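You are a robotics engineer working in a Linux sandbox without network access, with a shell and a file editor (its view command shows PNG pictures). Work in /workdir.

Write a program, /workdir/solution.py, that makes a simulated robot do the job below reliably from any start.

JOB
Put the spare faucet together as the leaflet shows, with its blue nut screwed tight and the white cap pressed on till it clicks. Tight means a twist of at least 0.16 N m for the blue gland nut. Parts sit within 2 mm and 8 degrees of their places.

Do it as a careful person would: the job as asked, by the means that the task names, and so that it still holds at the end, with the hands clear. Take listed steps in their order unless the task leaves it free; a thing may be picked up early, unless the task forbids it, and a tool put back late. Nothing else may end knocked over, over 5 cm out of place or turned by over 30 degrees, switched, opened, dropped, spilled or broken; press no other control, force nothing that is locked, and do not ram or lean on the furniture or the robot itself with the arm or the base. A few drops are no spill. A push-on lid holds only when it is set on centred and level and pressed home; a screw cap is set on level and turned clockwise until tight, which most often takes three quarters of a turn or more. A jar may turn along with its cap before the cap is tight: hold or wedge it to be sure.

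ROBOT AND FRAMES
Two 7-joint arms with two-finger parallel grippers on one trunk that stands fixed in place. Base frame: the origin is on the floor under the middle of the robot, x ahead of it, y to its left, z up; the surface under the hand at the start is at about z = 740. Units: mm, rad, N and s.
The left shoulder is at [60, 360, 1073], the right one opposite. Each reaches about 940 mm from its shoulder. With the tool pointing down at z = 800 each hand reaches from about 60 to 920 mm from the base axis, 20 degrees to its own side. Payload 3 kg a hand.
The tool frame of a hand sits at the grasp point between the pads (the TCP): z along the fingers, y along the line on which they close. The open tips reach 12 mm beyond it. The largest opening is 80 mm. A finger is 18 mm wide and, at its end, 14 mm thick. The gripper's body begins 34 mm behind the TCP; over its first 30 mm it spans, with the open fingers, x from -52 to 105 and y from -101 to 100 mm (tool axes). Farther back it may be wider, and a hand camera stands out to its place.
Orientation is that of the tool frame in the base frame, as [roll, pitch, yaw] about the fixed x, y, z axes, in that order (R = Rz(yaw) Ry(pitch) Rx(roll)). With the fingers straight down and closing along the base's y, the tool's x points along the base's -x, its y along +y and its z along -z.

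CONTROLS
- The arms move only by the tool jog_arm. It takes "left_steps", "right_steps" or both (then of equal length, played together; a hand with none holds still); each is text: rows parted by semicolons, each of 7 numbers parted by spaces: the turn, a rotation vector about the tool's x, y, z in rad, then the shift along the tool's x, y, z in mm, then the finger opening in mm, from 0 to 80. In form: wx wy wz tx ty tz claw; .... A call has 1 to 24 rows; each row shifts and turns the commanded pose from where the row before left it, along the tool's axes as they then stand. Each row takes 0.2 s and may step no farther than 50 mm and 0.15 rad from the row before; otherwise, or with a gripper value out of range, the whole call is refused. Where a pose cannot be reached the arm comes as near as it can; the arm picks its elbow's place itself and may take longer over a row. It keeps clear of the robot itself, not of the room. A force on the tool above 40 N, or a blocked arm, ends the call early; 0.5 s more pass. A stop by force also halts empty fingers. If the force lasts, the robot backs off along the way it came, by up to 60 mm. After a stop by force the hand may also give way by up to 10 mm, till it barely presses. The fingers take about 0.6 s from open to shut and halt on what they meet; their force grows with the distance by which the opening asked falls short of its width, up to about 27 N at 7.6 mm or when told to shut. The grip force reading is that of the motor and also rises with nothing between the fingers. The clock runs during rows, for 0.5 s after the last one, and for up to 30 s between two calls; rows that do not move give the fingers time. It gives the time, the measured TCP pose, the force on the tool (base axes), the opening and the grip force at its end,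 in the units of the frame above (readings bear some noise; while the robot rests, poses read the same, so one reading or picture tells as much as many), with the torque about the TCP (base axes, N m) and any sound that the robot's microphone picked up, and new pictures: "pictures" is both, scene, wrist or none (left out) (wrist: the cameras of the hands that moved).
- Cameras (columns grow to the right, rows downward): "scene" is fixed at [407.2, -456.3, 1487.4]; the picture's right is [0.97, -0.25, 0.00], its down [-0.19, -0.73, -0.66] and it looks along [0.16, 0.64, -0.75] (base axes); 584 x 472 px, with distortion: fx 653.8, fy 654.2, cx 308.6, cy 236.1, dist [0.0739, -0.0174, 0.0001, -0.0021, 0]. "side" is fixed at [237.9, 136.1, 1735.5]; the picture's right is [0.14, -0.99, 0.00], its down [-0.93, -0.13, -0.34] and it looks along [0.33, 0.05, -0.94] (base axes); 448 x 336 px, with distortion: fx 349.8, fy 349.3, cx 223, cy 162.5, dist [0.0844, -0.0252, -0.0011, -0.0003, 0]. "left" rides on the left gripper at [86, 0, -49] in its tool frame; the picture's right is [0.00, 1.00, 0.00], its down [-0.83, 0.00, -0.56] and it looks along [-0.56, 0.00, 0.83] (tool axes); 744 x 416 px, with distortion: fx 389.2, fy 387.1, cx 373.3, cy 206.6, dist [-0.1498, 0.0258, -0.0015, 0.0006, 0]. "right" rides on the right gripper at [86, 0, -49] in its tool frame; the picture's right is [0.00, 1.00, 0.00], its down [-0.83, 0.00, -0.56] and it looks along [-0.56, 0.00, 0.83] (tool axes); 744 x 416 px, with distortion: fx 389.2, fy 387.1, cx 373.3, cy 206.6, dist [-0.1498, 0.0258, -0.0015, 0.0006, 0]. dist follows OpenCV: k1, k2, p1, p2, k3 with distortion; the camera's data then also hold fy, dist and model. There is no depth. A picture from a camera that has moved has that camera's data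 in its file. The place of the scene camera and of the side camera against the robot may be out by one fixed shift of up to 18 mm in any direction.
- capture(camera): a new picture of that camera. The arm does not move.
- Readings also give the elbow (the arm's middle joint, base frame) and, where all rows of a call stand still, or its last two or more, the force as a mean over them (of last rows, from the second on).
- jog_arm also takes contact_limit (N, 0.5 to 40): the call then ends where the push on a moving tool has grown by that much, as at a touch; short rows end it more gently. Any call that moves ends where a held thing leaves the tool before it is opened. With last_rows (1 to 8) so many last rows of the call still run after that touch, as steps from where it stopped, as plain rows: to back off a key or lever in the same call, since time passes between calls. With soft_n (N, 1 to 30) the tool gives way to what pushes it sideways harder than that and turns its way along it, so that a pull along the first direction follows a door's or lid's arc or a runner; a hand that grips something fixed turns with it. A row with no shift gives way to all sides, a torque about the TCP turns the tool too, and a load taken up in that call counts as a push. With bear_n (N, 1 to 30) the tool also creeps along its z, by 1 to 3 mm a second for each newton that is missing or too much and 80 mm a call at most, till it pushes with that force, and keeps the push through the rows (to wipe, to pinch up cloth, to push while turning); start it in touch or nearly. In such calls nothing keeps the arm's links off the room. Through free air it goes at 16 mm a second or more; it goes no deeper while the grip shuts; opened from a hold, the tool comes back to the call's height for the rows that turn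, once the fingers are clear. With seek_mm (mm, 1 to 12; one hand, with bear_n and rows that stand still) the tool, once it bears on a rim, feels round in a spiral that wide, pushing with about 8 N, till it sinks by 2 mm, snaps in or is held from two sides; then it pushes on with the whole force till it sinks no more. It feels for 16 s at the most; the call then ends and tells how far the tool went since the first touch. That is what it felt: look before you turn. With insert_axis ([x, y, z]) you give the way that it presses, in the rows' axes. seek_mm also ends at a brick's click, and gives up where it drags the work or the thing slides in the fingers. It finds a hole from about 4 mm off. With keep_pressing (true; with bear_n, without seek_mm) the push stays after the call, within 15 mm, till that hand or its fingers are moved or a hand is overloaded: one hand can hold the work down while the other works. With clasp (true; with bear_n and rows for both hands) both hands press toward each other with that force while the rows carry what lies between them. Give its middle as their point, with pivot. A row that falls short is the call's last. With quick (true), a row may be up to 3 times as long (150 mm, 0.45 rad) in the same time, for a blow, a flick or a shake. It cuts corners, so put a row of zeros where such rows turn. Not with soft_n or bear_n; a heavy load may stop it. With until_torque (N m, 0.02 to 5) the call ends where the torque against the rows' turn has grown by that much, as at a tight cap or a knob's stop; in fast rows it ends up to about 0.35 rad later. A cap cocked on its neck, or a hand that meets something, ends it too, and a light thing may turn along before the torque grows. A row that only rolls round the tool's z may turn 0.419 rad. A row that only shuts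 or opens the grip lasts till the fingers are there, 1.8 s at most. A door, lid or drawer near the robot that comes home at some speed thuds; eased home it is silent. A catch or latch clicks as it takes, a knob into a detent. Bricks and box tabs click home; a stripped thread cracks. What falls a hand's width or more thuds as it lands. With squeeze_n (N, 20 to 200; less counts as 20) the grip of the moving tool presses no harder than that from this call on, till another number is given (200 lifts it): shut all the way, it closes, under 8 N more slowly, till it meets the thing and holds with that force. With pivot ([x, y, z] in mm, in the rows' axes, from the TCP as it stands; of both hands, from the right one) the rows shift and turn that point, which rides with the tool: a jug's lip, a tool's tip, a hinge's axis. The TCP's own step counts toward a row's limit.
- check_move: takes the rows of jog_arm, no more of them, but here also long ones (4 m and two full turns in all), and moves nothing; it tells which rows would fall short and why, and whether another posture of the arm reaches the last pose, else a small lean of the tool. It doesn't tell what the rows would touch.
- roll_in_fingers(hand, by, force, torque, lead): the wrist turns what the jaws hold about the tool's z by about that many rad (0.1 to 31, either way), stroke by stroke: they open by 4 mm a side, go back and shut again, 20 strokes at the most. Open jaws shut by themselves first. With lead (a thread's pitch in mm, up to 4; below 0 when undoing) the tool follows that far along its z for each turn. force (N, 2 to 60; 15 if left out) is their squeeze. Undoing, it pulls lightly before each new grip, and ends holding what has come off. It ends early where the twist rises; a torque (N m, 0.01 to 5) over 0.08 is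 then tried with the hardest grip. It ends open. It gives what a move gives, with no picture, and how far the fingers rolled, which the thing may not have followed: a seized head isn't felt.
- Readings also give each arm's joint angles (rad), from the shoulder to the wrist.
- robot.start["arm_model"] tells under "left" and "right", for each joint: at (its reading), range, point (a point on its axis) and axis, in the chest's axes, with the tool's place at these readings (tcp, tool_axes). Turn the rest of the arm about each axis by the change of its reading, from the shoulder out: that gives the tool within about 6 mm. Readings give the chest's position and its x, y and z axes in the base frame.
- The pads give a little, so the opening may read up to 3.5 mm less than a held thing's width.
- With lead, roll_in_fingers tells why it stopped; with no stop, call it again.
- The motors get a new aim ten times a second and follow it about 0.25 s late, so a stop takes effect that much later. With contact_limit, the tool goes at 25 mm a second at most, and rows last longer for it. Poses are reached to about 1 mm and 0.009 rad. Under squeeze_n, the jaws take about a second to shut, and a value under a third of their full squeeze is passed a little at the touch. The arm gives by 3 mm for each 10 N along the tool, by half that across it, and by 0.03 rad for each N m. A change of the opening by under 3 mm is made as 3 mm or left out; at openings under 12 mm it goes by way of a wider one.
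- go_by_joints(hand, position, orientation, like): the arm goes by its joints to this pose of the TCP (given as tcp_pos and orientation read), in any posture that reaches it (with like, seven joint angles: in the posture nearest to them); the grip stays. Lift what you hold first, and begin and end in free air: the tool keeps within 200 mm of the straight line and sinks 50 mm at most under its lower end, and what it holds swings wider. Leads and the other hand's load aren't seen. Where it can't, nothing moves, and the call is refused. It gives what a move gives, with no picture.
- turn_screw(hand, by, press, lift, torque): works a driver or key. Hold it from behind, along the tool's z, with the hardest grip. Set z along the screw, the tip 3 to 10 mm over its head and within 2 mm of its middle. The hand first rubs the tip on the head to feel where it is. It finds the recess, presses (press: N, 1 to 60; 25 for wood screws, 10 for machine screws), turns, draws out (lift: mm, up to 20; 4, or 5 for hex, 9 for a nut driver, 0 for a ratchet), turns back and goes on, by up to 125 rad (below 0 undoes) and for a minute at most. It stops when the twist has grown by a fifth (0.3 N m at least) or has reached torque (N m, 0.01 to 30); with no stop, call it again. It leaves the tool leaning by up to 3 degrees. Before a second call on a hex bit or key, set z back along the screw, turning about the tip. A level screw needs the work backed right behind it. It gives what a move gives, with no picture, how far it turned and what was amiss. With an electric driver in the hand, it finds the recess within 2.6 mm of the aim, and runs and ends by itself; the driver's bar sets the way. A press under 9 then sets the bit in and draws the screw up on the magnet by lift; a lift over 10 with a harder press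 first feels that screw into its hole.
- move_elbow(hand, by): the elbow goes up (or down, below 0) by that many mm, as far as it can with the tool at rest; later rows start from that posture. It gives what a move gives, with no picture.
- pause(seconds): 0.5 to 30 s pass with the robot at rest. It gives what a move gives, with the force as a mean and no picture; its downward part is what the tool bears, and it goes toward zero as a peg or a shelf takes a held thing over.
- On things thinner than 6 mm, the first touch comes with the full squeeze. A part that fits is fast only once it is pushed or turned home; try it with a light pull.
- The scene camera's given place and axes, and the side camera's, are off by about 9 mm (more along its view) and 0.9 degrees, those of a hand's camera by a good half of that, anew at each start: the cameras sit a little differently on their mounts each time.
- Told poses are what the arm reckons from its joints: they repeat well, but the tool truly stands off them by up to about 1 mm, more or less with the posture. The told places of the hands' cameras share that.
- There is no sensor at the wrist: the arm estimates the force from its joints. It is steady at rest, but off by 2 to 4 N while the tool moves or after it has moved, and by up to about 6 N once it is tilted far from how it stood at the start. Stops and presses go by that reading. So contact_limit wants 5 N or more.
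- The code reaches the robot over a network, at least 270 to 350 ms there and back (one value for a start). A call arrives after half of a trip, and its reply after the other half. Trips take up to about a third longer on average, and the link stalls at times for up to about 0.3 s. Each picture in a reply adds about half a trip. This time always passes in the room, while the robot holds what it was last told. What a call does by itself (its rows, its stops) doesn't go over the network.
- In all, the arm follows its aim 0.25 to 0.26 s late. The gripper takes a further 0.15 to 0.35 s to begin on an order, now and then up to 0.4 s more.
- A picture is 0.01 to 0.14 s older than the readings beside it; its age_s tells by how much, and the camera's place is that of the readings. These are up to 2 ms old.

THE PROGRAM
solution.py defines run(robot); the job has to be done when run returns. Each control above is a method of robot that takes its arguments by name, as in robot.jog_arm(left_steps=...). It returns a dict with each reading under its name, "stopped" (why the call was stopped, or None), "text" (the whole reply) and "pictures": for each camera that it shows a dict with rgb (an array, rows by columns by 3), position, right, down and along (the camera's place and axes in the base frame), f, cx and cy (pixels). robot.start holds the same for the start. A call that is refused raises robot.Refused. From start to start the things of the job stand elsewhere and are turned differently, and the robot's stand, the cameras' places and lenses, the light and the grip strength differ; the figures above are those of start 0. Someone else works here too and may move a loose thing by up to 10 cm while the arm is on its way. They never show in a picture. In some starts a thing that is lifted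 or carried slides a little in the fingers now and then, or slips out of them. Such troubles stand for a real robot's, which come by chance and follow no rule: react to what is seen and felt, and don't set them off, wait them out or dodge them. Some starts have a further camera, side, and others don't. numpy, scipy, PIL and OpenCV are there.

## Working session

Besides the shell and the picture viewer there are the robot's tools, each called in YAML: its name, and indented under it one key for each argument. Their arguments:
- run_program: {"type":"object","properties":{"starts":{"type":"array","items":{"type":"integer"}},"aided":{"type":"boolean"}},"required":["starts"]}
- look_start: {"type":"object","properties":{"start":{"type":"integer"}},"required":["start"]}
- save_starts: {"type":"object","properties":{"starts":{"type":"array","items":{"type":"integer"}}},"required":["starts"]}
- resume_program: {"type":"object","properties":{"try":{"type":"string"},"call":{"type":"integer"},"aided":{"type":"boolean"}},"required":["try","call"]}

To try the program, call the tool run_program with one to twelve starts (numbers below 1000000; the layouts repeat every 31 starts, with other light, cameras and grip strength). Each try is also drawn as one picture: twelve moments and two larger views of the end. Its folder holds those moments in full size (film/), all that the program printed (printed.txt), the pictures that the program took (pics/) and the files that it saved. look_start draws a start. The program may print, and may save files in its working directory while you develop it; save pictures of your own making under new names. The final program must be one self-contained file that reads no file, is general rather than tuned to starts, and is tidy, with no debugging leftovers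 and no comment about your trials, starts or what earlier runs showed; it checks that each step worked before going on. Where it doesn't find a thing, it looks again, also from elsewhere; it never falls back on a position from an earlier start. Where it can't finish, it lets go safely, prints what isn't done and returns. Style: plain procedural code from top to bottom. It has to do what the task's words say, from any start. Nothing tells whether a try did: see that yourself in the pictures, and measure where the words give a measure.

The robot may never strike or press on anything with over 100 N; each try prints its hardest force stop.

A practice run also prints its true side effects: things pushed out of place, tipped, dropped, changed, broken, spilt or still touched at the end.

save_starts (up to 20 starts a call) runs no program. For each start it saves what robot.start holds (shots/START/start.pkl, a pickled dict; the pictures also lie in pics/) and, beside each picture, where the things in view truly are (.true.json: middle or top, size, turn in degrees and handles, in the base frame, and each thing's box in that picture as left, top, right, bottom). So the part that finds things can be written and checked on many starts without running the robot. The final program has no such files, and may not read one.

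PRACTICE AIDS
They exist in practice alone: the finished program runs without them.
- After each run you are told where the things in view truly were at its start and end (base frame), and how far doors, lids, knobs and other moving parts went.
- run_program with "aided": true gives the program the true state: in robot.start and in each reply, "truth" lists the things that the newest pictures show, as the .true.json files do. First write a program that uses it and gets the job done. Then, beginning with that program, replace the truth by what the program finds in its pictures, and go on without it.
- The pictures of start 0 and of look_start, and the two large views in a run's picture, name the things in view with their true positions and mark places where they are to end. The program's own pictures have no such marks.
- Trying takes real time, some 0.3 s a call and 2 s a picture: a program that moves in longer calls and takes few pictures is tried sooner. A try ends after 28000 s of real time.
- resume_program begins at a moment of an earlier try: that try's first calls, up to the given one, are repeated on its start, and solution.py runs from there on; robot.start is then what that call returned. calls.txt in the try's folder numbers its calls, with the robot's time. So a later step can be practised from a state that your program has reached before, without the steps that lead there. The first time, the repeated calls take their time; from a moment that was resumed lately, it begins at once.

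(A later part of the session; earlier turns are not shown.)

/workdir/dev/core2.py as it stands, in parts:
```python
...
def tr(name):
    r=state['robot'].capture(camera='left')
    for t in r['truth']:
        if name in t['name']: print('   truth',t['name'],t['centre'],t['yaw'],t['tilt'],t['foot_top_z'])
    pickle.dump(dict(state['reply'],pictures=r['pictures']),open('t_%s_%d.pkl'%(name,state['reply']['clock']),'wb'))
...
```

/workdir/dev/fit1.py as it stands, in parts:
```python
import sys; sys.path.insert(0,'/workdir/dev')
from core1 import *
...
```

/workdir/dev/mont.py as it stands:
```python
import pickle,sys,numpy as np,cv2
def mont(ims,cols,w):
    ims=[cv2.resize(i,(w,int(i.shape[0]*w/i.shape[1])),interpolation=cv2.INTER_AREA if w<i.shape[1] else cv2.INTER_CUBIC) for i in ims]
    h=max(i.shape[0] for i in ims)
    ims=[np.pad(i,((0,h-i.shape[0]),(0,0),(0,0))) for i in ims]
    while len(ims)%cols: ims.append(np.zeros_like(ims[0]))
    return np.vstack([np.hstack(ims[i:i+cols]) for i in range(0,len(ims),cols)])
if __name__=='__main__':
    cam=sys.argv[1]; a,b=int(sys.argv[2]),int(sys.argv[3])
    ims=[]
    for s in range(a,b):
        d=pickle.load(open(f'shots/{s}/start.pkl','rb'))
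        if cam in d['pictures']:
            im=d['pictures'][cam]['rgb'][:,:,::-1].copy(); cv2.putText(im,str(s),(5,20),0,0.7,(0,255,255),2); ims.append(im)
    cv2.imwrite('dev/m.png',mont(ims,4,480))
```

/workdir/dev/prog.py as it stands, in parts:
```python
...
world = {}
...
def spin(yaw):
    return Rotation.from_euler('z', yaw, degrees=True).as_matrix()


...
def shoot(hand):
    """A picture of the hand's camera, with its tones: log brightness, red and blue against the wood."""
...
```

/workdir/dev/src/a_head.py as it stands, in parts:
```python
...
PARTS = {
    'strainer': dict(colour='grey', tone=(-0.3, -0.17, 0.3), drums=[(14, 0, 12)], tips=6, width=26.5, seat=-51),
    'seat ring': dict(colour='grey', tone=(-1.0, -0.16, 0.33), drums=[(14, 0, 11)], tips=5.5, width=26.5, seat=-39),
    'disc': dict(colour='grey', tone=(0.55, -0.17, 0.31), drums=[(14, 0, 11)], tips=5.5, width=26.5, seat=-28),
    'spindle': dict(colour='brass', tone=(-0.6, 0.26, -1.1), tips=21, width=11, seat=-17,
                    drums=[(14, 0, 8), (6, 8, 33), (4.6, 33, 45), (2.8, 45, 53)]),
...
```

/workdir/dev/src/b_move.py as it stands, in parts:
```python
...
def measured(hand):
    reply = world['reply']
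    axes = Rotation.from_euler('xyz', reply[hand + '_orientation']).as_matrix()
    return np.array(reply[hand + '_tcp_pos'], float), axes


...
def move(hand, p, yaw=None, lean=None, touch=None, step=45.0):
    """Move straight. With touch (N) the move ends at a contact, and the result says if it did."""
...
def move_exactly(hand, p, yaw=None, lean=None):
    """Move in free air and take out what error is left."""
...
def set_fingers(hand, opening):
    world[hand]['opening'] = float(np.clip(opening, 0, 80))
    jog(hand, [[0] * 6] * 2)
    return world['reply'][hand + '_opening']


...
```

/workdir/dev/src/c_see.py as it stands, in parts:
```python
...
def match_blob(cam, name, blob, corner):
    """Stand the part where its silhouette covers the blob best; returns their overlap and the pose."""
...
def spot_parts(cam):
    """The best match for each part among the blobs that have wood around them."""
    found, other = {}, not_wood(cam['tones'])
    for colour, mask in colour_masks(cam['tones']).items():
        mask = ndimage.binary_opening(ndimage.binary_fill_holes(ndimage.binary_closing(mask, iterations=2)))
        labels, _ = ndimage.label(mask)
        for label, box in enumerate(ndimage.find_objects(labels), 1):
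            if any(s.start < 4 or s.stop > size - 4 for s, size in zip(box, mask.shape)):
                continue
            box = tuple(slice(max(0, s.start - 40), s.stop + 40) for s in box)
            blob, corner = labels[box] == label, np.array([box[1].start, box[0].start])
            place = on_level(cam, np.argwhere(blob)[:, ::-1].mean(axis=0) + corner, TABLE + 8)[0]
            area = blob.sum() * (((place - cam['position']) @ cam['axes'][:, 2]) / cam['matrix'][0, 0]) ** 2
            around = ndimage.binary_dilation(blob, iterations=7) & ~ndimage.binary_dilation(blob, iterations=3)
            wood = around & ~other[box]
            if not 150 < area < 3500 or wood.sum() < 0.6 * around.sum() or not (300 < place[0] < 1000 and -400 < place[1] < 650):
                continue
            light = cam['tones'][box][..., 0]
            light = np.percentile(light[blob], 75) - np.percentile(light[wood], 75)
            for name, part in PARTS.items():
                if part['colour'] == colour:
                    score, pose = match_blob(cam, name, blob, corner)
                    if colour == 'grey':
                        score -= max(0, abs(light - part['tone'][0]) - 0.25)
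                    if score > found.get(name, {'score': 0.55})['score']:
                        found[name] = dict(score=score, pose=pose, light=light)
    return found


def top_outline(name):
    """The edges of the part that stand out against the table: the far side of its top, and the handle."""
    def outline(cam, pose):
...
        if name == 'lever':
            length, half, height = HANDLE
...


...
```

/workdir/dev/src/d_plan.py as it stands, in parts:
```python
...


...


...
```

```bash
        radius, _, top = PARTS[name]['drums'][0]
        away = heading(cam, pose[:3]) - pose[3]
        points, out = arc(radius, top - 0.7, away, 75)
        if name == 'spindle':
            keep = np.abs(np.linspace(-75, 75, len(points))) > 32
            points, out = points[keep], out[keep]
        if name == 'lever':
            length, half, height = HANDLE
            near, near_out = arc(radius, 0.5, away + 180, 70)
            points, out = np.vstack([points, near]), np.vstack([out, near_out])
            points, out = points[out[:, 0] < 0.3], out[out[:, 0] < 0.3]
            eye = (cam['position'] - pose[:3]) @ spin(pose[3])
            for side in (-1, 1):
                z = 0.5 if side * eye[1] > half else height - 0.7
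                points = np.vstack([points, [(x, side * half, z) for x in np.linspace(22, length - 8, 20)]])
                out = np.vstack([out, [(0, side, 0)] * 20])
        tone = np.array(PARTS[name]['tone'])
        mix = tone * (0.15, 1, 1)
        return points, out, cam['tones'], -mix / (mix @ tone)
    return outline


def disc_windows(cam, pose):
    """The direction in which the disc's two dark windows lie."""
    points, out = zip(*(arc(radius, 11, 0, 178, 90) for radius in (7, 8, 9)))
    light = sample(cam['tones'], project(cam, np.array(points) + pose[:3]))[..., 0]
    dark = np.clip(np.percentile(light, 75) - light - 0.15, 0, 0.3).sum(axis=0)
    return np.degrees(np.angle(np.sum(dark * (out[0][:, 0] + 1j * out[0][:, 1]) ** 2))) / 2


def measure_part(cam, name, pose):
    """The exact pose of a part that stands close to the camera, near the given pose."""
    outline = top_outline(name)
    sight = fit_edges(cam, slide_outline(cam, pose, outline, 5), outline, (4, 2.5, 2))
    if name == 'disc':
        sight['pose'][3] = disc_windows(cam, sight['pose'])
    return sight


def note_parts(cams):
    """Keep the best sighting of each loose part."""
    best = {}
    for cam in cams:
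        for name, part in spot_parts(cam).items():
            if name in world['todo'] and part['score'] > best.get(name, {'score': 0})['score']:
                best[name] = part
    world['parts'].update(best)
    return best


def survey(shift=(0, 0), turn=0):
    """Pictures of the whole work area from the left hand."""
    park('right')
    cams = []
    for x, y, lean in [(520, 330, -18), (760, 330, -10), (740, 20, -4), (520, -60, -16)]:
        target = (x + shift[0], y + shift[1], TABLE)
        p, yaw, lean = view_pose(target, 400, 0.7 * bearing('left', target) + turn, lean)
        while not in_reach('left', p, yaw, lean):
            p = p - spin(bearing('left', p))[:, 0] * 5
        travel('left', p, yaw, lean)
        cams.append(shoot('left'))
    return cams


EOF
cat > d_plan.py <<'EOF'
# ---------------------------------------------------------------- taking a part

def clearance(points, p, yaw, lean, opening):
    """How near the hand in this pose comes to any of the points."""
    half = opening / 2
    boxes = np.array([[(-9, half, -8), (9, half + 15, TIP)], [(-11, half, -34), (11, half + 28, -8)],     # a finger
                      [(-30, 0, -110), (30, 101, -34)], [(-52, 0, -82), (0, 19, -42)],                    # the body
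                      [(30, 0, -75), (105, 21, -30)], [(-58, 0, -330), (58, 58, -110)]])                  # camera, wrist
    q = (points[np.linalg.norm(points[:, :2] - p[:2], axis=1) < 220] - p) @ frame(yaw, lean)
    q[:, 1] = np.abs(q[:, 1])
    gaps = np.maximum(np.maximum(boxes[:, :1] - q, q - boxes[:, 1:]), 0)
    return np.linalg.norm(gaps, axis=2).min(initial=100)


def obstacles(but):
    return np.vstack([world['fixed']] + [part_points(name, part['pose']) for name, part in world['parts'].items() if name != but])


def grip_point(name, foot, lean):
    """The TCP that holds the part whose foot is there."""
    angle = np.radians(abs(lean))
    return np.asarray(foot[:3]) + (0, 0, PARTS[name]['tips'] + TIP * np.cos(angle) + 7 * np.sin(angle))


def open_width(name):
    return PARTS[name]['width'] + 17


def fitting_yaw(name, turned):
    """The hand's yaw over the faucet when it holds the part turned by so much against itself."""
    middle = bearing('left', world['bore']) if world['lean'] else 0
    if name == 'disc':                    # its windows lie across the spout
        return middle + wrap(90 - turned - middle, 180)
    if name == 'lever':
        return wrap(180 + world['square'] - turned)
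    return 0.0


def choose_grip(name):
    """The hand, yaw and lean to take the part with, and whether it can go straight in like that."""
    pose = world['parts'][name]['pose']
    points, choices = obstacles(name), []
    for hand in SHOULDER:
        az = bearing(hand, pose)
        if name == 'lever':
            yaws = [az + wrap(pose[3] + off - az) for off in (180, 172, 188, 0, 8, -8)]
        else:
            yaws = np.round(az / 10) * 10 + np.arange(-130, 131, 10)
        for lean in {world['lean'], 0, 9, 16, -12, -24}:
            p = grip_point(name, pose, lean)
            for yaw in yaws:
                if not in_reach(hand, p, yaw, lean):
                    continue
                room = clearance(points, p, yaw, lean, open_width(name))
                final = fitting_yaw(name, pose[3] - yaw)
                direct = (hand == 'left' and lean == world['lean'] and room > 7 and abs(final) <= 70
                          and in_reach(hand, world['bore'] + (0, 0, 40), final, lean))
                cost = (0 if direct else 100 + abs(lean) + 15 * (hand == 'right')) - 3 * min(room, 20) \
                    + 0.1 * abs(yaw - az) + 0.15 * abs(final) * direct
                if np.linalg.norm(world[hand]['p'][:2] - pose[:2]) < 15 and abs(world[hand]['yaw'] - yaw) < 3:
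                    cost -= 12
                if room > 3:
                    choices.append((cost, hand, yaw, lean, direct))
    if not choices:
        raise Trouble(f'no hand can get at the {name}')
    return min(choices)[1:]


def search(name):
    """Look for the part all over the table, from other places each time."""
    world['parts'].pop(name, None)
    for shift, turn in [((0, 0), 0), ((40, -70), 30), ((-50, 50), -35)]:
        if name in note_parts(survey(shift, turn)):
            return
    raise Trouble(f'the {name} is nowhere to be seen')


def calibrate_on_part(hand, name):
    """Find the camera's mount from several looks at a part."""
    pose, sights = world['parts'][name]['pose'], []
    az = bearing(hand, pose)
    for distance, turn in [(330, 0), (260, -45), (260, 45), (260, 0)]:
        p, yaw, lean = view_pose(pose[:3], distance, az + turn, 0)
        while not in_reach(hand, p, yaw, lean) or clearance(world['fixed'], p, yaw, lean, 80) < 20:
            p = p - spin(az)[:, 0] * 5
        travel(hand, p, yaw, lean)
        cam = shoot(hand)
        seen = spot_parts(cam).get(name)
        if seen:
            sights.append(measure_part(cam, name, seen['pose']))
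    if len(sights) < 3:
        raise Trouble(f'the {hand} hand does not see the {name}')
    mount, pose, error = solve_mount(sights)
    if error > 0.6:
        raise Trouble(f'the {name} moved')
    world[hand].update(mount=mount, calibrated=True)
    world['parts'][name]['pose'] = pose


def take(name):
    """Grip the part and lift it. Returns the hand and whether the part can go straight in."""
    for _ in range(8):
        if name not in world['parts']:
            search(name)
        hand, yaw, lean, direct = choose_grip(name)
        park('right' if hand == 'left' else 'left')
        if not world[hand].get('calibrated'):
            calibrate_on_part(hand, name)
        before = world['parts'][name]['pose']
        world[hand]['opening'] = open_width(name)
        travel(hand, grip_point(name, before, lean) + (0, 0, 55), yaw, lean)
        cam = shoot(hand)
        if name not in note_parts([cam]):
            del world['parts'][name]
            continue
        pose = world['parts'][name]['pose'] = measure_part(cam, name, world['parts'][name]['pose'])['pose']
        again = choose_grip(name)
        if np.linalg.norm(pose[:2] - before[:2]) > 8 or again[::3] != (hand, direct) or abs(again[1] - yaw) > 3 or again[2] != lean:
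            continue
        p = grip_point(name, pose, lean)
        move_exactly(hand, p + (0, 0, 22), again[1])
        if move(hand, p, touch=8, step=5):
            continue
        sight = measure_part(shoot(hand), name, pose)
        if sight['quality'] < 0.4 or np.linalg.norm(sight['pose'][:2] - pose[:2]) > 3:
            continue
        move_exactly(hand, p)
        if abs(set_fingers(hand, 0) - PARTS[name]['width']) > 2.5:
            set_fingers(hand, open_width(name))
            continue
        here, axes = measured(hand)
        offset = (pose[:3] - here) @ axes * (1, 0, 1)
        world['held'] = dict(hand=hand, name=name, offset=offset, turned=pose[3] - world[hand]['yaw'])
        del world['parts'][name]
        shoot(hand)
        rise(hand)
        shoot(hand)
        return hand, direct
    raise Trouble(f'the {name} could not be gripped')


def tcp_for(foot, yaw):
    """The TCP that puts the held part's foot there."""
    held = world['held']
    return np.asarray(foot, float) - frame(yaw, world[held['hand']]['lean']) @ held['offset']


def let_go():
    held = world.pop('held')
    set_fingers(held['hand'], open_width(held['name']))
    rise(held['hand'])


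def free_spot(hand):
    """A bare place on the table where both the given hand and the left one have room."""
    grid = level_grid(MAP_CORNER, MAP_SIZE, CELL, TABLE)[::4, ::4]
    bare = ndimage.distance_transform_edt(np.pad(world['bare'], 1))[1:-1:4, 1:-1:4] * CELL
    points = obstacles(None)
    tall = points[:, 2] > TABLE + 30
    best = None
    for spot in grid[bare > 45]:
        if all(380 < np.linalg.norm(spot[:2] - SHOULDER[h]) < 720 for h in (hand, 'left')):
            gaps = np.linalg.norm(points[:, :2] - spot[:2], axis=1)
            value = min(gaps[tall].min() - 60, gaps.min(), 90) - 0.05 * np.linalg.norm(spot[:2] - world['bore'][:2] + (170, 0))
            if best is None or value > best[0]:
                best = value, spot
    if best is None:
        raise Trouble('there is no free spot on the table')
    return best[1]


def set_down():
    """Stand the held part on a free spot, the lever turned as near to the spout's direction as may be."""
    hand, name, turned = (world['held'][key] for key in ('hand', 'name', 'turned'))
    spot = free_spot(hand)
    yaw = az = bearing(hand, spot)
    if name == 'lever':
        yaw = az + np.clip(wrap(180 + bearing('left', spot) - turned - az), -120, 120)
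    p = tcp_for(spot, yaw)
    travel(hand, p + (0, 0, 15), yaw, world[hand]['lean'])
    move(hand, p - (0, 0, 1), touch=6, step=2)
    let_go()
    world['parts'][name] = dict(pose=np.r_[spot, yaw + turned])


EOF
cat > e_steps.py <<'EOF'
# ---------------------------------------------------------------- fitting a part

def lower_onto_faucet(name, clear, goal):
    """Bring the held part's foot down the bore's axis from the height clear to the height goal.

    Returns the height that it reached.
    """
    hand, axis = 'left', world['bore'] * (1, 1, 0)
    yaw = fitting_yaw(name, world['held']['turned'])
    travel(hand, tcp_for(axis + (0, 0, clear + 12), yaw), yaw, world['lean'])
    shoot(hand)
    move_exactly(hand, tcp_for(axis + (0, 0, clear + 2), yaw))
    aim = tcp_for(axis + (0, 0, goal), yaw)
    move(hand, aim, touch=7, step=1.5)
    return goal + measured(hand)[0][2] - aim[2]


def feel_in(goal, reached):
    """Where the part has caught on an edge, feel round for the way in."""
    hand = 'left'
    for _ in range(2):
        if reached - goal < 2:
            break
        floor = measured(hand)[0][2] - reached
        jog(hand, [[0] * 6] * 3, bear_n=8, seek_mm=3)
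        reached = measured(hand)[0][2] - floor
        print('seek', world['reply']['text'].split('chest axes')[1][60:], reached, goal)
    return reached


def look_at_faucet(height, slant):
    """A picture of the bore's axis at this height, slant degrees from straight above."""
    hand, target = 'left', np.r_[world['bore'][:2], height]
    az = bearing(hand, target)
    for back in range(0, 100, 4):
        for yaw in (0, az + 45, az + 80):
            eye = target + (0, 0, RIM + 125 - height) - spin(yaw)[:, 0] * (RIM + 125 - height) * np.tan(np.radians(slant))
            p = eye - frame(yaw, 0) @ CAMERA - spin(az)[:, 0] * back
            if in_reach(hand, p, yaw, 0):
                travel(hand, p, yaw, 0)
                return shoot(hand)


def drop_in(name):
    clear = RIM + (36 if name == 'packing ring' else 0)
    goal = RIM + 0.8 - PARTS[name]['tips']
    reached = feel_in(goal, lower_onto_faucet(name, clear, goal))
    print(name, 'reached', round(reached - goal, 1))
    if reached - goal > 2.5:
        raise Trouble(f'the {name} does not go in')
    let_go()
    look_at_faucet(RIM + PARTS[name]['seat'] + 11, 14)


def fit_spindle(name):
    goal = RIM + PARTS[name]['seat']
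    reached = feel_in(goal, lower_onto_faucet(name, RIM, goal - 1.5))
    print(name, 'reached', round(reached - goal, 1))
    if reached - goal > 2.5:
        raise Trouble(f'the {name} does not go in')
    let_go()
    look_at_faucet(RIM, 20)


def fit_nut(name):
    hand, goal = 'left', RIM - 4
    reached = feel_in(goal, lower_onto_faucet(name, RIM + 36, goal - 2))
    print(name, 'reached', round(reached - goal, 1))
    if reached - goal > 2.5:
        raise Trouble(f'the {name} does not go on')
    world.pop('held')
    set_fingers(hand, 56)
    az = bearing(hand, world['bore'])
    lean = np.degrees(np.arcsin(max(0, np.linalg.norm(world['bore'][:2] - SHOULDER[hand]) - REACH - 6) / WRIST))
    move_exactly(hand, grip_point(name, np.r_[world['bore'][:2], goal], lean), az, lean)
    total = 0
    for _ in range(4):
        world['reply'] = reply = world['robot'].roll_in_fingers(hand=hand, by=20 if total < 1 else 2, force=20, torque=0.33, lead=2)
        total += reply['fingers rolled']
        print('rolled', reply['fingers rolled'], reply['stopped'], reply['left_tcp_pos'], reply['left_elbow'], reply['left_joint angles'])
        if reply['stopped'] and reply['fingers rolled'] < 0.3:
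            break
    adopt_pose(hand)
    rise(hand)
    look_at_faucet(RIM + 7, 34)
    world['square'] = find_square()


def find_square():
    for yaw in (-25, 25):
        p, yaw, lean = view_pose(world['bore'] + (0, 0, 22), 130, yaw, 8)
        travel('left', p, yaw, lean)
        shoot('left')
    return 0.0


def fit_lever(name):
    hand, goal = 'left', RIM + PARTS[name]['seat']
    reached = feel_in(goal, lower_onto_faucet(name, RIM + 36, goal - 1.5))
    print(name, 'reached', round(reached - goal, 1))
    if reached - goal > 2.5:
        raise Trouble(f'the {name} does not go on')
    yaw = world[hand]['yaw'] - world['square']
    move(hand, tcp_for(np.r_[world['bore'][:2], goal], yaw), yaw)
    let_go()
    look_at_faucet(RIM + 28, 40)


def fit_cap(name):
    hand, goal = 'left', RIM + PARTS[name]['seat']
    reached = lower_onto_faucet(name, RIM + 36, goal - 1)
    print(name, 'reached', round(reached - goal, 1))
    if reached - goal > 3:
        reached = feel_in(goal + 1, reached)
    for force in (16, 22, 27):
        if 'snap' in world['reply'].get('heard', ''):
            break
        jog(hand, [[0] * 6] * 6, bear_n=force)
        print('press', force, world['reply'].get('heard'), world['reply']['left_tcp_pos'])
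    let_go()
    look_at_faucet(RIM + 28, 40)


STEPS = {'spindle': fit_spindle, 'nut': fit_nut, 'lever': fit_lever, 'cap': fit_cap}


def recover():
    """Get the hands free and up after a step that failed."""
    if 'held' in world:
        hand, name = world['held']['hand'], world['held']['name']
        rise(hand)
        if world['reply'][hand + '_opening'] > PARTS[name]['width'] - 5:
            set_down()
        else:
            let_go()
    for hand in SHOULDER:
        rise(hand)


def prepare():
    """Find the faucet, the parts and what is in the way."""
    cams = survey()
    rough = max((spot_bore(cam) for cam in cams), key=lambda spot: spot[0])[1]
    travel('left', *view_pose(rough, 260, bearing('left', rough), 0))
    score, world['bore'] = spot_bore(shoot('left'))
    print('bore', rough, world['bore'], score)
    calibrate_on_bore()
    world['left']['calibrated'] = True
    cams = [mounted(cam, world['left']['mount']) for cam in cams]
    note_parts(cams)
    map_obstacles(cams)
    beyond = np.linalg.norm(world['bore'][:2] - SHOULDER['left']) - REACH
    world['lean'] = float(np.ceil(np.degrees(np.arcsin(max(0, beyond) / (0.68 * WRIST)))))


def run(robot):
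    world.clear()
    world.update(robot=robot, reply=robot.start, parts={}, todo=list(PARTS), square=0.0)
    for hand in SHOULDER:
        world[hand] = dict(opening=80.0, mount=np.zeros(6))
        adopt_pose(hand)
    try:
        prepare()
        for name in PARTS:
            for attempt in range(5):
                try:
                    while not take(name)[1]:
                        set_down()
                    STEPS.get(name, drop_in)(name)
                    break
                except Trouble as trouble:
                    print(f'{name}: {trouble}')
                    recover()
            else:
                raise Trouble(f'the {name} could not be fitted')
            world['todo'].remove(name)
    except (Trouble, robot.Refused) as trouble:
        print(f'Not done: {", ".join(world["todo"])} ({trouble})')
    park('left')
EOF
cat > ../wrap.py <<'EOF'


# ======== development logging (not part of the program)
import pickle as _pickle, sys as _sys, time as _time
_KEY={'strainer':'strainer','seat ring':'seat ring','disc':'valve disc','spindle':'spindle','packing ring':'packing','nut':'gland','lever':'faucet lever','cap':'lever cap'}
_log={'n':0,'truth':{}}
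class _Spy:
    def __init__(s,r): s.r=r; s.start=r.start; s.Refused=r.Refused
    def __getattr__(s,k):
        f=getattr(s.r,k)
        def g(**kw):
            r=f(**kw)
            if k=='capture':
                fr=_sys._getframe(2); h=kw['camera']; tag=fr.f_code.co_name; name=world['todo'][0].replace(' ','') if world.get('todo') else 'end'
                for t in r.get('truth',[]): _log['truth'][t['name']]=t
                p=dict(r['pictures'][h]); p['rgb']=cv2.imencode('.png',p['rgb'])[1]
                W={q:world[q] for q in ('held','bore','lean','square','parts') if q in world}
                _log['n']+=1
                _pickle.dump(dict(pic=p,hand=h,arm=dict(world[h]),reply={a:b for a,b in world['reply'].items() if a not in('pictures','arm_model','truth')},truth=r.get('truth'),world=W),open(f"p{_log['n']:03d}_{name}_{tag}.pkl",'wb'))
                if 'held' in world and r.get('truth'):
                    H=world['held']; t=[t for t in r['truth'] if _KEY[H['name']] in t['name']]
                    if t:
                        t=t[0]; P,A=measured(h); c=np.array(t['centre'],float)
                        if H['name']=='lever': c-=28.5*spin(t['yaw'])[:,0]
                        c[2]-=t['size'][2]/2 if t['tilt']<1 else PARTS[H['name']]['drums'][-1][2]/2
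                        e=(c-P)@A-H['offset']
                        if np.abs(e).max()>1.9 or t['tilt']>2: print('   ~slid',H['name'],tag,_log['n'],np.round(e,1),'tilt',t['tilt'],'yaw',round(wrap(t['yaw']-world[h]['yaw']-H['turned'])))
            elif isinstance(r,dict):
                if r.get('heard'): print('   ~heard',r['heard'],r['clock'])
                if r.get('stopped') and 'as much as was asked' not in r['stopped'] and k=='jog_arm': print('   ~stop',r['clock'],r['stopped'][:150],r['left_tcp_pos'],r['left_opening'])
                _log['elbow']=max(_log.get('elbow',0),r['left_elbow'][1]); _log['q7']=max(_log.get('q7',0),abs(r['left_joint angles'][6]) if k=='jog_arm' else 0)
            return r
        return g
_run=run; _choose=choose_grip; _prepare=prepare
def choose_grip(name):
    c=_choose(name); 
    if (name,c[0],c[2],c[3],round(c[1]/4))!=_log.get('c'): print('  plan',name,c[0],round(c[1]),c[2],c[3],np.round(world['parts'][name]['pose'][[0,1,3]]))
    _log['c']=(name,c[0],c[2],c[3],round(c[1]/4)); return c
def prepare():
    _prepare(); print('prepared',np.round(world['bore'],2),np.round(world['left']['mount'][:3],1),'lean',world['lean'],'missing',[n for n in PARTS if n not in world['parts']])
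    _pickle.dump({k:v for k,v in world.items() if k not in('robot','reply')},open('world.pkl','wb'))
def run(robot):
    t=_time.process_time()
    try: _run(_Spy(robot))
    finally: print('END elbow',_log.get('elbow'),'q7',_log.get('q7'),'cpu',round(_time.process_time()-t),'pics',_log['n'],'todo',world.get('todo'))
EOF
cat > ../build.sh <<'EOF'
#!/bin/bash
cd /workdir; cat dev/src/[a-z]_*.py > dev/prog.py
if [ "$1" = final ]; then cp dev/prog.py solution.py; else cat dev/prog.py dev/wrap.py $2 > solution.py; fi
python -c "import ast;ast.parse(open('solution.py').read())"; wc -l solution.py
EOF
chmod +x ../build.sh; ../build.sh
cd /workdir; cat > dev/t_detect.py <<'EOF'
import sys,glob,pickle,time; sys.path.insert(0,'dev')
from prog import *
import prog
KEY={'strainer':'strainer','seat ring':'seat ring','disc':'valve disc','spindle':'spindle','packing ring':'packing','nut':'gland','lever':'faucet lever','cap':'lever cap'}
class R:
    def capture(s,camera): return {'pictures':{camera:s.p}}
rb=R(); world['robot']=rb
st={n:[] for n in PARTS}
for run in sorted(glob.glob('runs/00[78]_*')):
    for h in('left','right'): world[h]=dict(mount=np.zeros(6))
    best={}; T={}
    for k in (0,1):
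        d=pickle.load(open(f'{run}/ov{k}.pkl','rb'))
        for t in d['truth']: T[t['name']]=t
    for k in (0,1):
        d=pickle.load(open(f'{run}/ov{k}.pkl','rb'))
        for h in('left','right'):
            rb.p=d['pictures'][h]; cam=shoot(h); t0=time.time(); f=spot_parts(cam); dt=time.time()-t0
            for n,p in f.items():
                t=[t for q,t in T.items() if KEY[n] in q][0]; c=np.array(t['centre'][:2],float)
                if n=='lever': c-=28.5*spin(t['yaw'])[:2,0]
                e=np.linalg.norm(p['pose'][:2]-c)
                if e>18: print(run,k,h,'FALSE',n,round(p['score'],2),round(p['light'],2),np.round(p['pose']),c)
                else: st[n].append((p['score'],p['light'])); best[n]=1
    print(run,'missing',[n for n in PARTS if n not in best],round(dt,2))
for n,v in st.items(): v=np.array(v); print(n,len(v),np.round(np.percentile(v[:,0],[0,10,50,100]),2),np.round(np.percentile(v[:,1],[0,10,50,90,100]),2))
EOF
python dev/t_detect.py
```

```text
974 solution.py
runs/007_start100 0 left FALSE cap 0.68 0.56 [743. -35. 740.   0.] [593.  13.]
runs/007_start100 0 right FALSE strainer 0.67 -0.34 [702.  81. 740.   0.] [829. 213.]
runs/007_start100 missing [] 0.19
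runs/007_start101 missing [] 0.16
runs/007_start102 missing [] 0.19
runs/007_start103 1 left FALSE disc 0.78 0.11 [653. 326. 740.   0.] [549. 309.]
runs/007_start103 missing [] 0.17
runs/007_start104 1 left FALSE disc 0.72 0.12 [722. 254. 740.   0.] [494. 181.]
runs/007_start104 missing [] 0.17
runs/007_start105 1 right FALSE cap 0.58 0.58 [610. 249. 740.   0.] [507. 122.]
runs/007_start105 missing [] 0.16
runs/007_start106 missing [] 0.17
runs/007_start107 missing [] 0.2
runs/007_start108 1 right FALSE cap 0.59 0.56 [797. 264. 740.   0.] [618. 350.]
runs/007_start108 missing [] 0.18
runs/007_start109 0 right FALSE strainer 0.6 -0.43 [650.  81. 740.   0.] [733. 217.]
runs/007_start109 missing [] 0.18
runs/007_start110 1 right FALSE seat ring 0.59 -0.95 [719. 323. 740.   0.] [711. 342.]
runs/007_start110 1 right FALSE packing ring 0.76 -0.66 [826. 337. 740.   0.] [823. 359.]
runs/007_start110 missing [] 0.17
runs/007_start111 0 left FALSE cap 0.65 0.65 [651.  10. 740.   0.] [814. 167.]
runs/007_start111 0 right FALSE cap 0.57 0.67 [661.   5. 740.   0.] [814. 167.]
runs/007_start111 missing [] 0.17
runs/008_start112 0 right FALSE strainer 0.61 -0.39 [601. 182. 740.   0.] [588. 467.]
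runs/008_start112 1 left FALSE disc 0.69 0.2 [587. 463. 740.   0.] [549. 368.]
runs/008_start112 missing [] 0.09
runs/008_start116 0 left FALSE strainer 0.61 -0.47 [605. 103. 740.   0.] [855. 359.]
runs/008_start116 0 right FALSE strainer 0.6 -0.42 [602. 133. 740.   0.] [855. 359.]
runs/008_start116 1 left FALSE disc 0.56 0.13 [862. 359. 740.   0.] [556. 288.]
runs/008_start116 missing [] 0.14
runs/008_start117 0 right FALSE cap 0.64 0.54 [757. -77. 740.   0.] [658. 167.]
runs/008_start117 missing [] 0.22
runs/008_start118 0 left FALSE strainer 0.63 -0.45 [653. 156. 740.   0.] [737. 488.]
runs/008_start118 0 right FALSE strainer 0.65 -0.33 [662. 180. 740.   0.] [737. 488.]
runs/008_start118 1 right FALSE strainer 0.58 -0.81 [622.  74. 740.   0.] [737. 488.]
runs/008_start118 missing [] 0.15
runs/008_start119 missing [] 0.16
runs/008_start93 0 right FALSE cap 0.59 0.5 [454. 208. 740.   0.] [723. 469.]
runs/008_start93 missing [] 0.15
strainer 47 [0.63 0.67 0.74 0.85] [-0.14 -0.04  0.04  0.13  0.2 ]
seat ring 45 [0.57 0.59 0.68 0.84] [-0.99 -0.96 -0.88 -0.8  -0.71]
disc 49 [0.64 0.76 0.89 0.98] [0.46 0.52 0.58 0.64 0.7 ]
spindle 37 [0.72 0.77 0.83 0.9 ] [-0.45 -0.37 -0.29 -0.2   0.12]
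packing ring 44 [0.8  0.82 0.87 0.96] [-0.66 -0.64 -0.59 -0.52 -0.46]
nut 53 [0.69 0.85 0.89 0.98] [-0.6  -0.53 -0.48 -0.38 -0.33]
lever 48 [0.71 0.76 0.82 0.94] [-0.61 -0.56 -0.48 -0.43 -0.35]
cap 55 [0.71 0.77 0.82 0.96] [0.46 0.52 0.56 0.61 0.68]
```

```bash
cd /workdir; python - <<'EOF'
import re
p='dev/src/c_see.py'; s=open(p).read()
old=s[s.index("            for name, part in PARTS.items():\n                if part['colour'] == colour:"):s.index("def top_outline")]
new='''            matches = []
            for name, part in PARTS.items():
                if part['colour'] == colour:
                    score, pose = match_blob(cam, name, blob, corner)
                    matches.append((score - (colour == 'grey') * 2 * max(0, abs(light - part['tone'][0]) - 0.25), name, pose))
            score, name, pose = max(matches, key=lambda match: match[0])
            if score > found.get(name, {'score': 0.5})['score']:
                found[name] = dict(score=score, pose=pose, light=light)
    return found


'''
s=s.replace(old,new); open(p,'w').write(s)
p='dev/src/a_head.py'; s=open(p).read()
s=s.replace("tone=(-0.3, -0.17, 0.3)","tone=(0.0, -0.17, 0.3)").replace("tone=(-1.0, -0.16, 0.33)","tone=(-0.9, -0.16, 0.33)")
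open(p,'w').write(s)
EOF
dev/build.sh; python dev/t_detect.py | grep -v 'missing \[\]'
```

```text
975 solution.py
runs/007_start102 0 left FALSE seat ring 0.53 -1.0 [ 736. -185.  740.    0.] [ 725. -170.]
runs/007_start110 0 right FALSE seat ring 0.54 -0.99 [709. 320. 740.   0.] [711. 342.]
runs/007_start110 1 right FALSE seat ring 0.59 -0.95 [719. 323. 740.   0.] [711. 342.]
runs/007_start110 1 right FALSE packing ring 0.76 -0.66 [826. 337. 740.   0.] [823. 359.]
strainer 47 [0.69 0.76 0.84 0.98] [-0.14 -0.04  0.04  0.13  0.2 ]
seat ring 46 [0.53 0.59 0.68 0.84] [-0.99 -0.96 -0.89 -0.8  -0.71]
disc 47 [0.73 0.77 0.9  0.98] [0.46 0.52 0.58 0.64 0.7 ]
spindle 37 [0.72 0.77 0.83 0.9 ] [-0.45 -0.37 -0.29 -0.2   0.12]
packing ring 44 [0.8  0.82 0.87 0.96] [-0.66 -0.64 -0.59 -0.52 -0.46]
nut 53 [0.69 0.85 0.89 0.98] [-0.6  -0.53 -0.48 -0.38 -0.33]
lever 48 [0.71 0.76 0.82 0.94] [-0.61 -0.56 -0.48 -0.43 -0.35]
cap 56 [0.68 0.76 0.82 0.96] [0.46 0.52 0.56 0.61 0.68]
```

run_program:
  starts: [124]
  aided: true

```text
start 124: the program ran to its end; ended at 840 s after 619 calls; force stops 0; side effects: none; picture: runs/019_start124/film.png
truly, at the start (base frame, mm): steel strainer cup middle [523.0, 339.0, 746.0], turned 26.0 degrees; black seat ring middle [761.0, 17.0, 745.0], turned -22.0 degrees; white valve disc middle [453.0, 209.0, 745.0], turned 14.0 degrees; brass spindle middle [549.0, -76.0, 766.0], turned 70.0 degrees; red packing ring middle [622.0, 95.0, 745.0], turned 74.0 degrees; blue faucet lever middle [670.0, 246.0, 746.0], turned 32.0 degrees; blue gland nut middle [587.0, 8.0, 748.0], turned 95.0 degrees; white lever cap middle [723.0, 469.0, 746.0], turned 109.0 degrees
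truly, at the end (base frame, mm): steel strainer cup middle [720.0, 171.0, 800.0], turned 6.0 degrees; black seat ring middle [720.0, 171.0, 811.0], turned 6.0 degrees; white valve disc middle [720.0, 170.0, 822.0], turned 92.0 degrees; brass spindle middle [720.0, 170.0, 854.0], turned 110.0 degrees; red packing ring middle [720.0, 170.0, 841.0], turned 15.0 degrees; blue faucet lever middle [670.0, 246.0, 746.0], turned 32.0 degrees; blue gland nut middle [587.0, 8.0, 748.0], turned 95.0 degrees; white lever cap middle [723.0, 469.0, 746.0], turned 109.0 degrees; fan wheel middle [620.0, -360.0, 761.0], turned -90.0 degrees
bore [720. 173. 845.] [721. 173. 845.] 0.6397953
prepared [720.17 170.02 845.  ] [-3.7  0.8  2.5] lean 0.0 missing []
  plan strainer left 0 0.0 True [523. 340.   0.]
strainer reached 0.1
  plan seat ring left -30 0.0 True [761.  18.   0.]
seat ring reached 1.5
  plan disc left -90 0.0 True [453. 208.   0.]
disc reached 1.1
  plan spindle left -40 0.0 True [549. -75.   0.]
spindle reached -0.2
  plan packing ring left 30 0.0 True [623.  94.   0.]
  plan packing ring left 60 0.0 True [679.  63.   0.]
   ~slid packing ring lower_onto_faucet 44 [-0.6  0.   3.4] tilt 0 yaw 75
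packing ring reached 0.0
  plan nut left -30 0.0 True [587.   8.   0.]
nut: the nut could not be gripped
nut: the nut could not be gripped
nut: the nut could not be gripped
nut: the nut could not be gripped
nut: the nut could not be gripped
Not done: nut, lever, cap (the nut could not be fitted)
END elbow 359.0 q7 1.599 cpu 45 pics 125 todo ['nut', 'lever', 'cap']
```

```bash
cd /workdir; cat > dev/lg.py <<'EOF'
import sys,glob,pickle,os; sys.path.insert(0,'/workdir/dev')
import prog
from prog import *
from mont import mont
KEY={'strainer':'strainer','seat ring':'seat ring','disc':'valve disc','spindle':'spindle','packing ring':'packing','nut':'gland','lever':'faucet lever','cap':'lever cap'}
NAME={k.replace(' ',''):k for k in KEY}
class _R:
    def capture(s,camera): return {'pictures':{camera:s.p}}
_rb=_R()
def load(f,mount=True):
    d=pickle.load(open(f,'rb')); p=dict(d['pic']); p['rgb']=cv2.imdecode(p['rgb'],-1); h=d['hand']
    world['robot']=_rb; _rb.p=p; world[h]=dict(d['arm']); world['reply']=d['reply']
    world.pop('held',None); world.update(d['world'])
    if 'wood' not in world[h]:
        w=pickle.load(open(os.path.dirname(f)+'/world.pkl','rb'))
        if 'wood' in w[h]: world[h]['wood']=w[h]['wood']
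    cam=shoot(h); d['rgb']=p['rgb']; d['cam']=cam
    b=os.path.basename(f)[:-4].split('_',2); d['name']=NAME.get(b[1]); d['tag']=b[2]; d['n']=int(b[0][1:])
    return d
def true(d,name):
    t=[t for t in d['truth'] or [] if KEY[name] in t['name']]
    return t[0] if t else None
def true_pose(d,name):
    t=true(d,name)
    if not t: return None
    c=np.array(t['centre'],float)
    if name=='lever': c-=28.5*spin(t['yaw'])[:,0]
    return np.r_[c[:2],t['foot_top_z'][0],t['yaw']]
def tile(d,centre=None,half=110,size=400,label='',marks=(),gamma=0.75):
    im=d['rgb'][:,:,::-1]
    if centre is None: k=size/744; o=np.zeros(2); out=cv2.resize(im,None,fx=k,fy=k,interpolation=cv2.INTER_AREA)
    else:
        k=size/(2*half); o=np.asarray(centre)-half
        out=cv2.warpAffine(im,np.array([[k,0,-k*o[0]],[0,k,-k*o[1]]]),(size,size),flags=cv2.INTER_CUBIC)
    out=(255*(out/255.)**gamma).astype(np.uint8)
    for pts,col in marks:
        for q in np.reshape(pts,(-1,2)): cv2.circle(out,tuple(int(v) for v in np.clip((q-o)*k*8,-1e5,1e5)),10,col,-1,cv2.LINE_AA,3)
    out=np.ascontiguousarray(out[::-1,::-1]); cv2.putText(out,label,(4,16),0,0.5,(0,255,255),1,cv2.LINE_AA); return out
def save(ims,cols): cv2.imwrite('/workdir/dev/m.png',mont(ims,cols,ims[0].shape[1]))
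if __name__=='__main__':
    run=glob.glob(f'/workdir/runs/{sys.argv[1]}*')[0]; cols=int(sys.argv[2]); ims=[]
    for n in sys.argv[3:]:
        for f in sorted(glob.glob(f'{run}/p{int(n):03d}*' if n.isdigit() else f'{run}/p*{n}*')):
            d=load(f); ims.append(tile(d,size=1900//cols,label=os.path.basename(f)[:-4]))
    save(ims,cols)
EOF
ls runs/019_start124/*.pkl | xargs -n1 basename | head -52 | tr '\n' ' '; python dev/lg.py 019 4 13 14 15 16 17 18 24 30 36 41 42 43 44 45 46 47
```

```text
p001_strainer_survey.pkl p002_strainer_survey.pkl p003_strainer_survey.pkl p004_strainer_survey.pkl p005_strainer_prepare.pkl p006_strainer_calibrate_on_bore.pkl p007_strainer_calibrate_on_bore.pkl p008_strainer_calibrate_on_bore.pkl p009_strainer_calibrate_on_bore.pkl p010_strainer_calibrate_on_bore.pkl p011_strainer_calibrate_on_bore.pkl p012_strainer_calibrate_on_bore.pkl p013_strainer_take.pkl p014_strainer_take.pkl p015_strainer_take.pkl p016_strainer_take.pkl p017_strainer_lower_onto_faucet.pkl p018_strainer_look_at_faucet.pkl p019_seatring_take.pkl p020_seatring_take.pkl p021_seatring_take.pkl p022_seatring_take.pkl p023_seatring_lower_onto_faucet.pkl p024_seatring_look_at_faucet.pkl p025_disc_take.pkl p026_disc_take.pkl p027_disc_take.pkl p028_disc_take.pkl p029_disc_lower_onto_faucet.pkl p030_disc_look_at_faucet.pkl p031_spindle_take.pkl p032_spindle_take.pkl p033_spindle_take.pkl p034_spindle_take.pkl p035_spindle_lower_onto_faucet.pkl p036_spindle_look_at_faucet.pkl p037_packingring_take.pkl p038_packingring_take.pkl p039_packingring_take.pkl p040_packingring_take.pkl p041_packingring_take.pkl p042_packingring_take.pkl p043_packingring_take.pkl p044_packingring_lower_onto_faucet.pkl p045_packingring_look_at_faucet.pkl p046_nut_take.pkl p047_nut_take.pkl p048_nut_take.pkl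 p049_nut_take.pkl p050_nut_take.pkl p051_nut_take.pkl p052_nut_take.pkl xargs: basename: terminated by signal 13
```

View /workdir/dev/m.png

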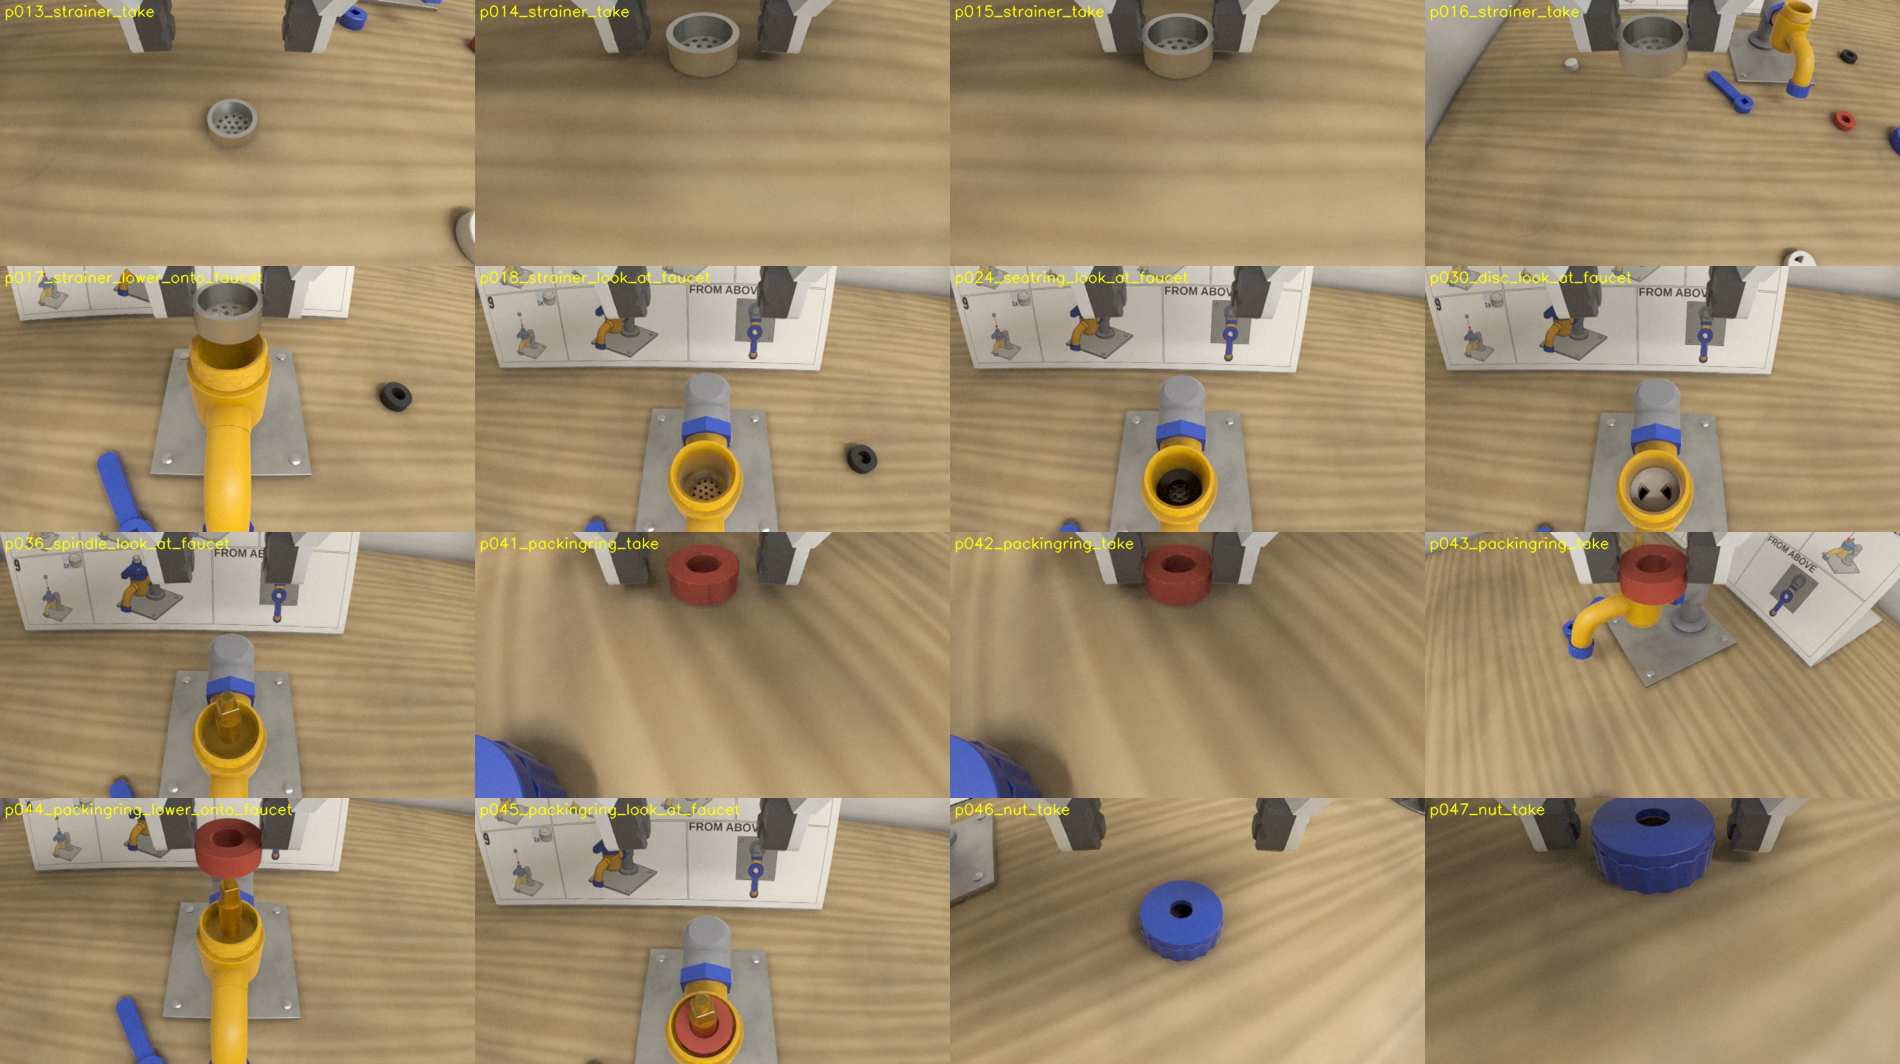

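```bash
cd /workdir; python - <<'EOF'
p='dev/src/d_plan.py'; s=open(p).read()
old=s[s.index("        if move(hand, p, touch=8, step=5):"):s.index("        move_exactly(hand, p)\n")]
new='''        sight = measure_part(shoot(hand), name, pose)
        if sight['quality'] < 0.4 or np.linalg.norm(sight['pose'][:2] - pose[:2]) > 3:
            print('last look', round(sight['quality'], 2), np.round(sight['pose'] - pose, 1))
            continue
        pose = sight['pose']
        p = grip_point(name, pose, lean)
        if move(hand, p, touch=8, step=5):
            print('touched on the way down', measured(hand)[0] - p)
            continue
'''
s=s.replace(old,new)
s=s.replace("            set_fingers(hand, open_width(name))\n            continue","            print('opening', world['reply'][hand + '_opening'])\n            set_fingers(hand, open_width(name))\n            continue")
open(p,'w').write(s)
EOF
dev/build.sh
```

```text
980 solution.py
```

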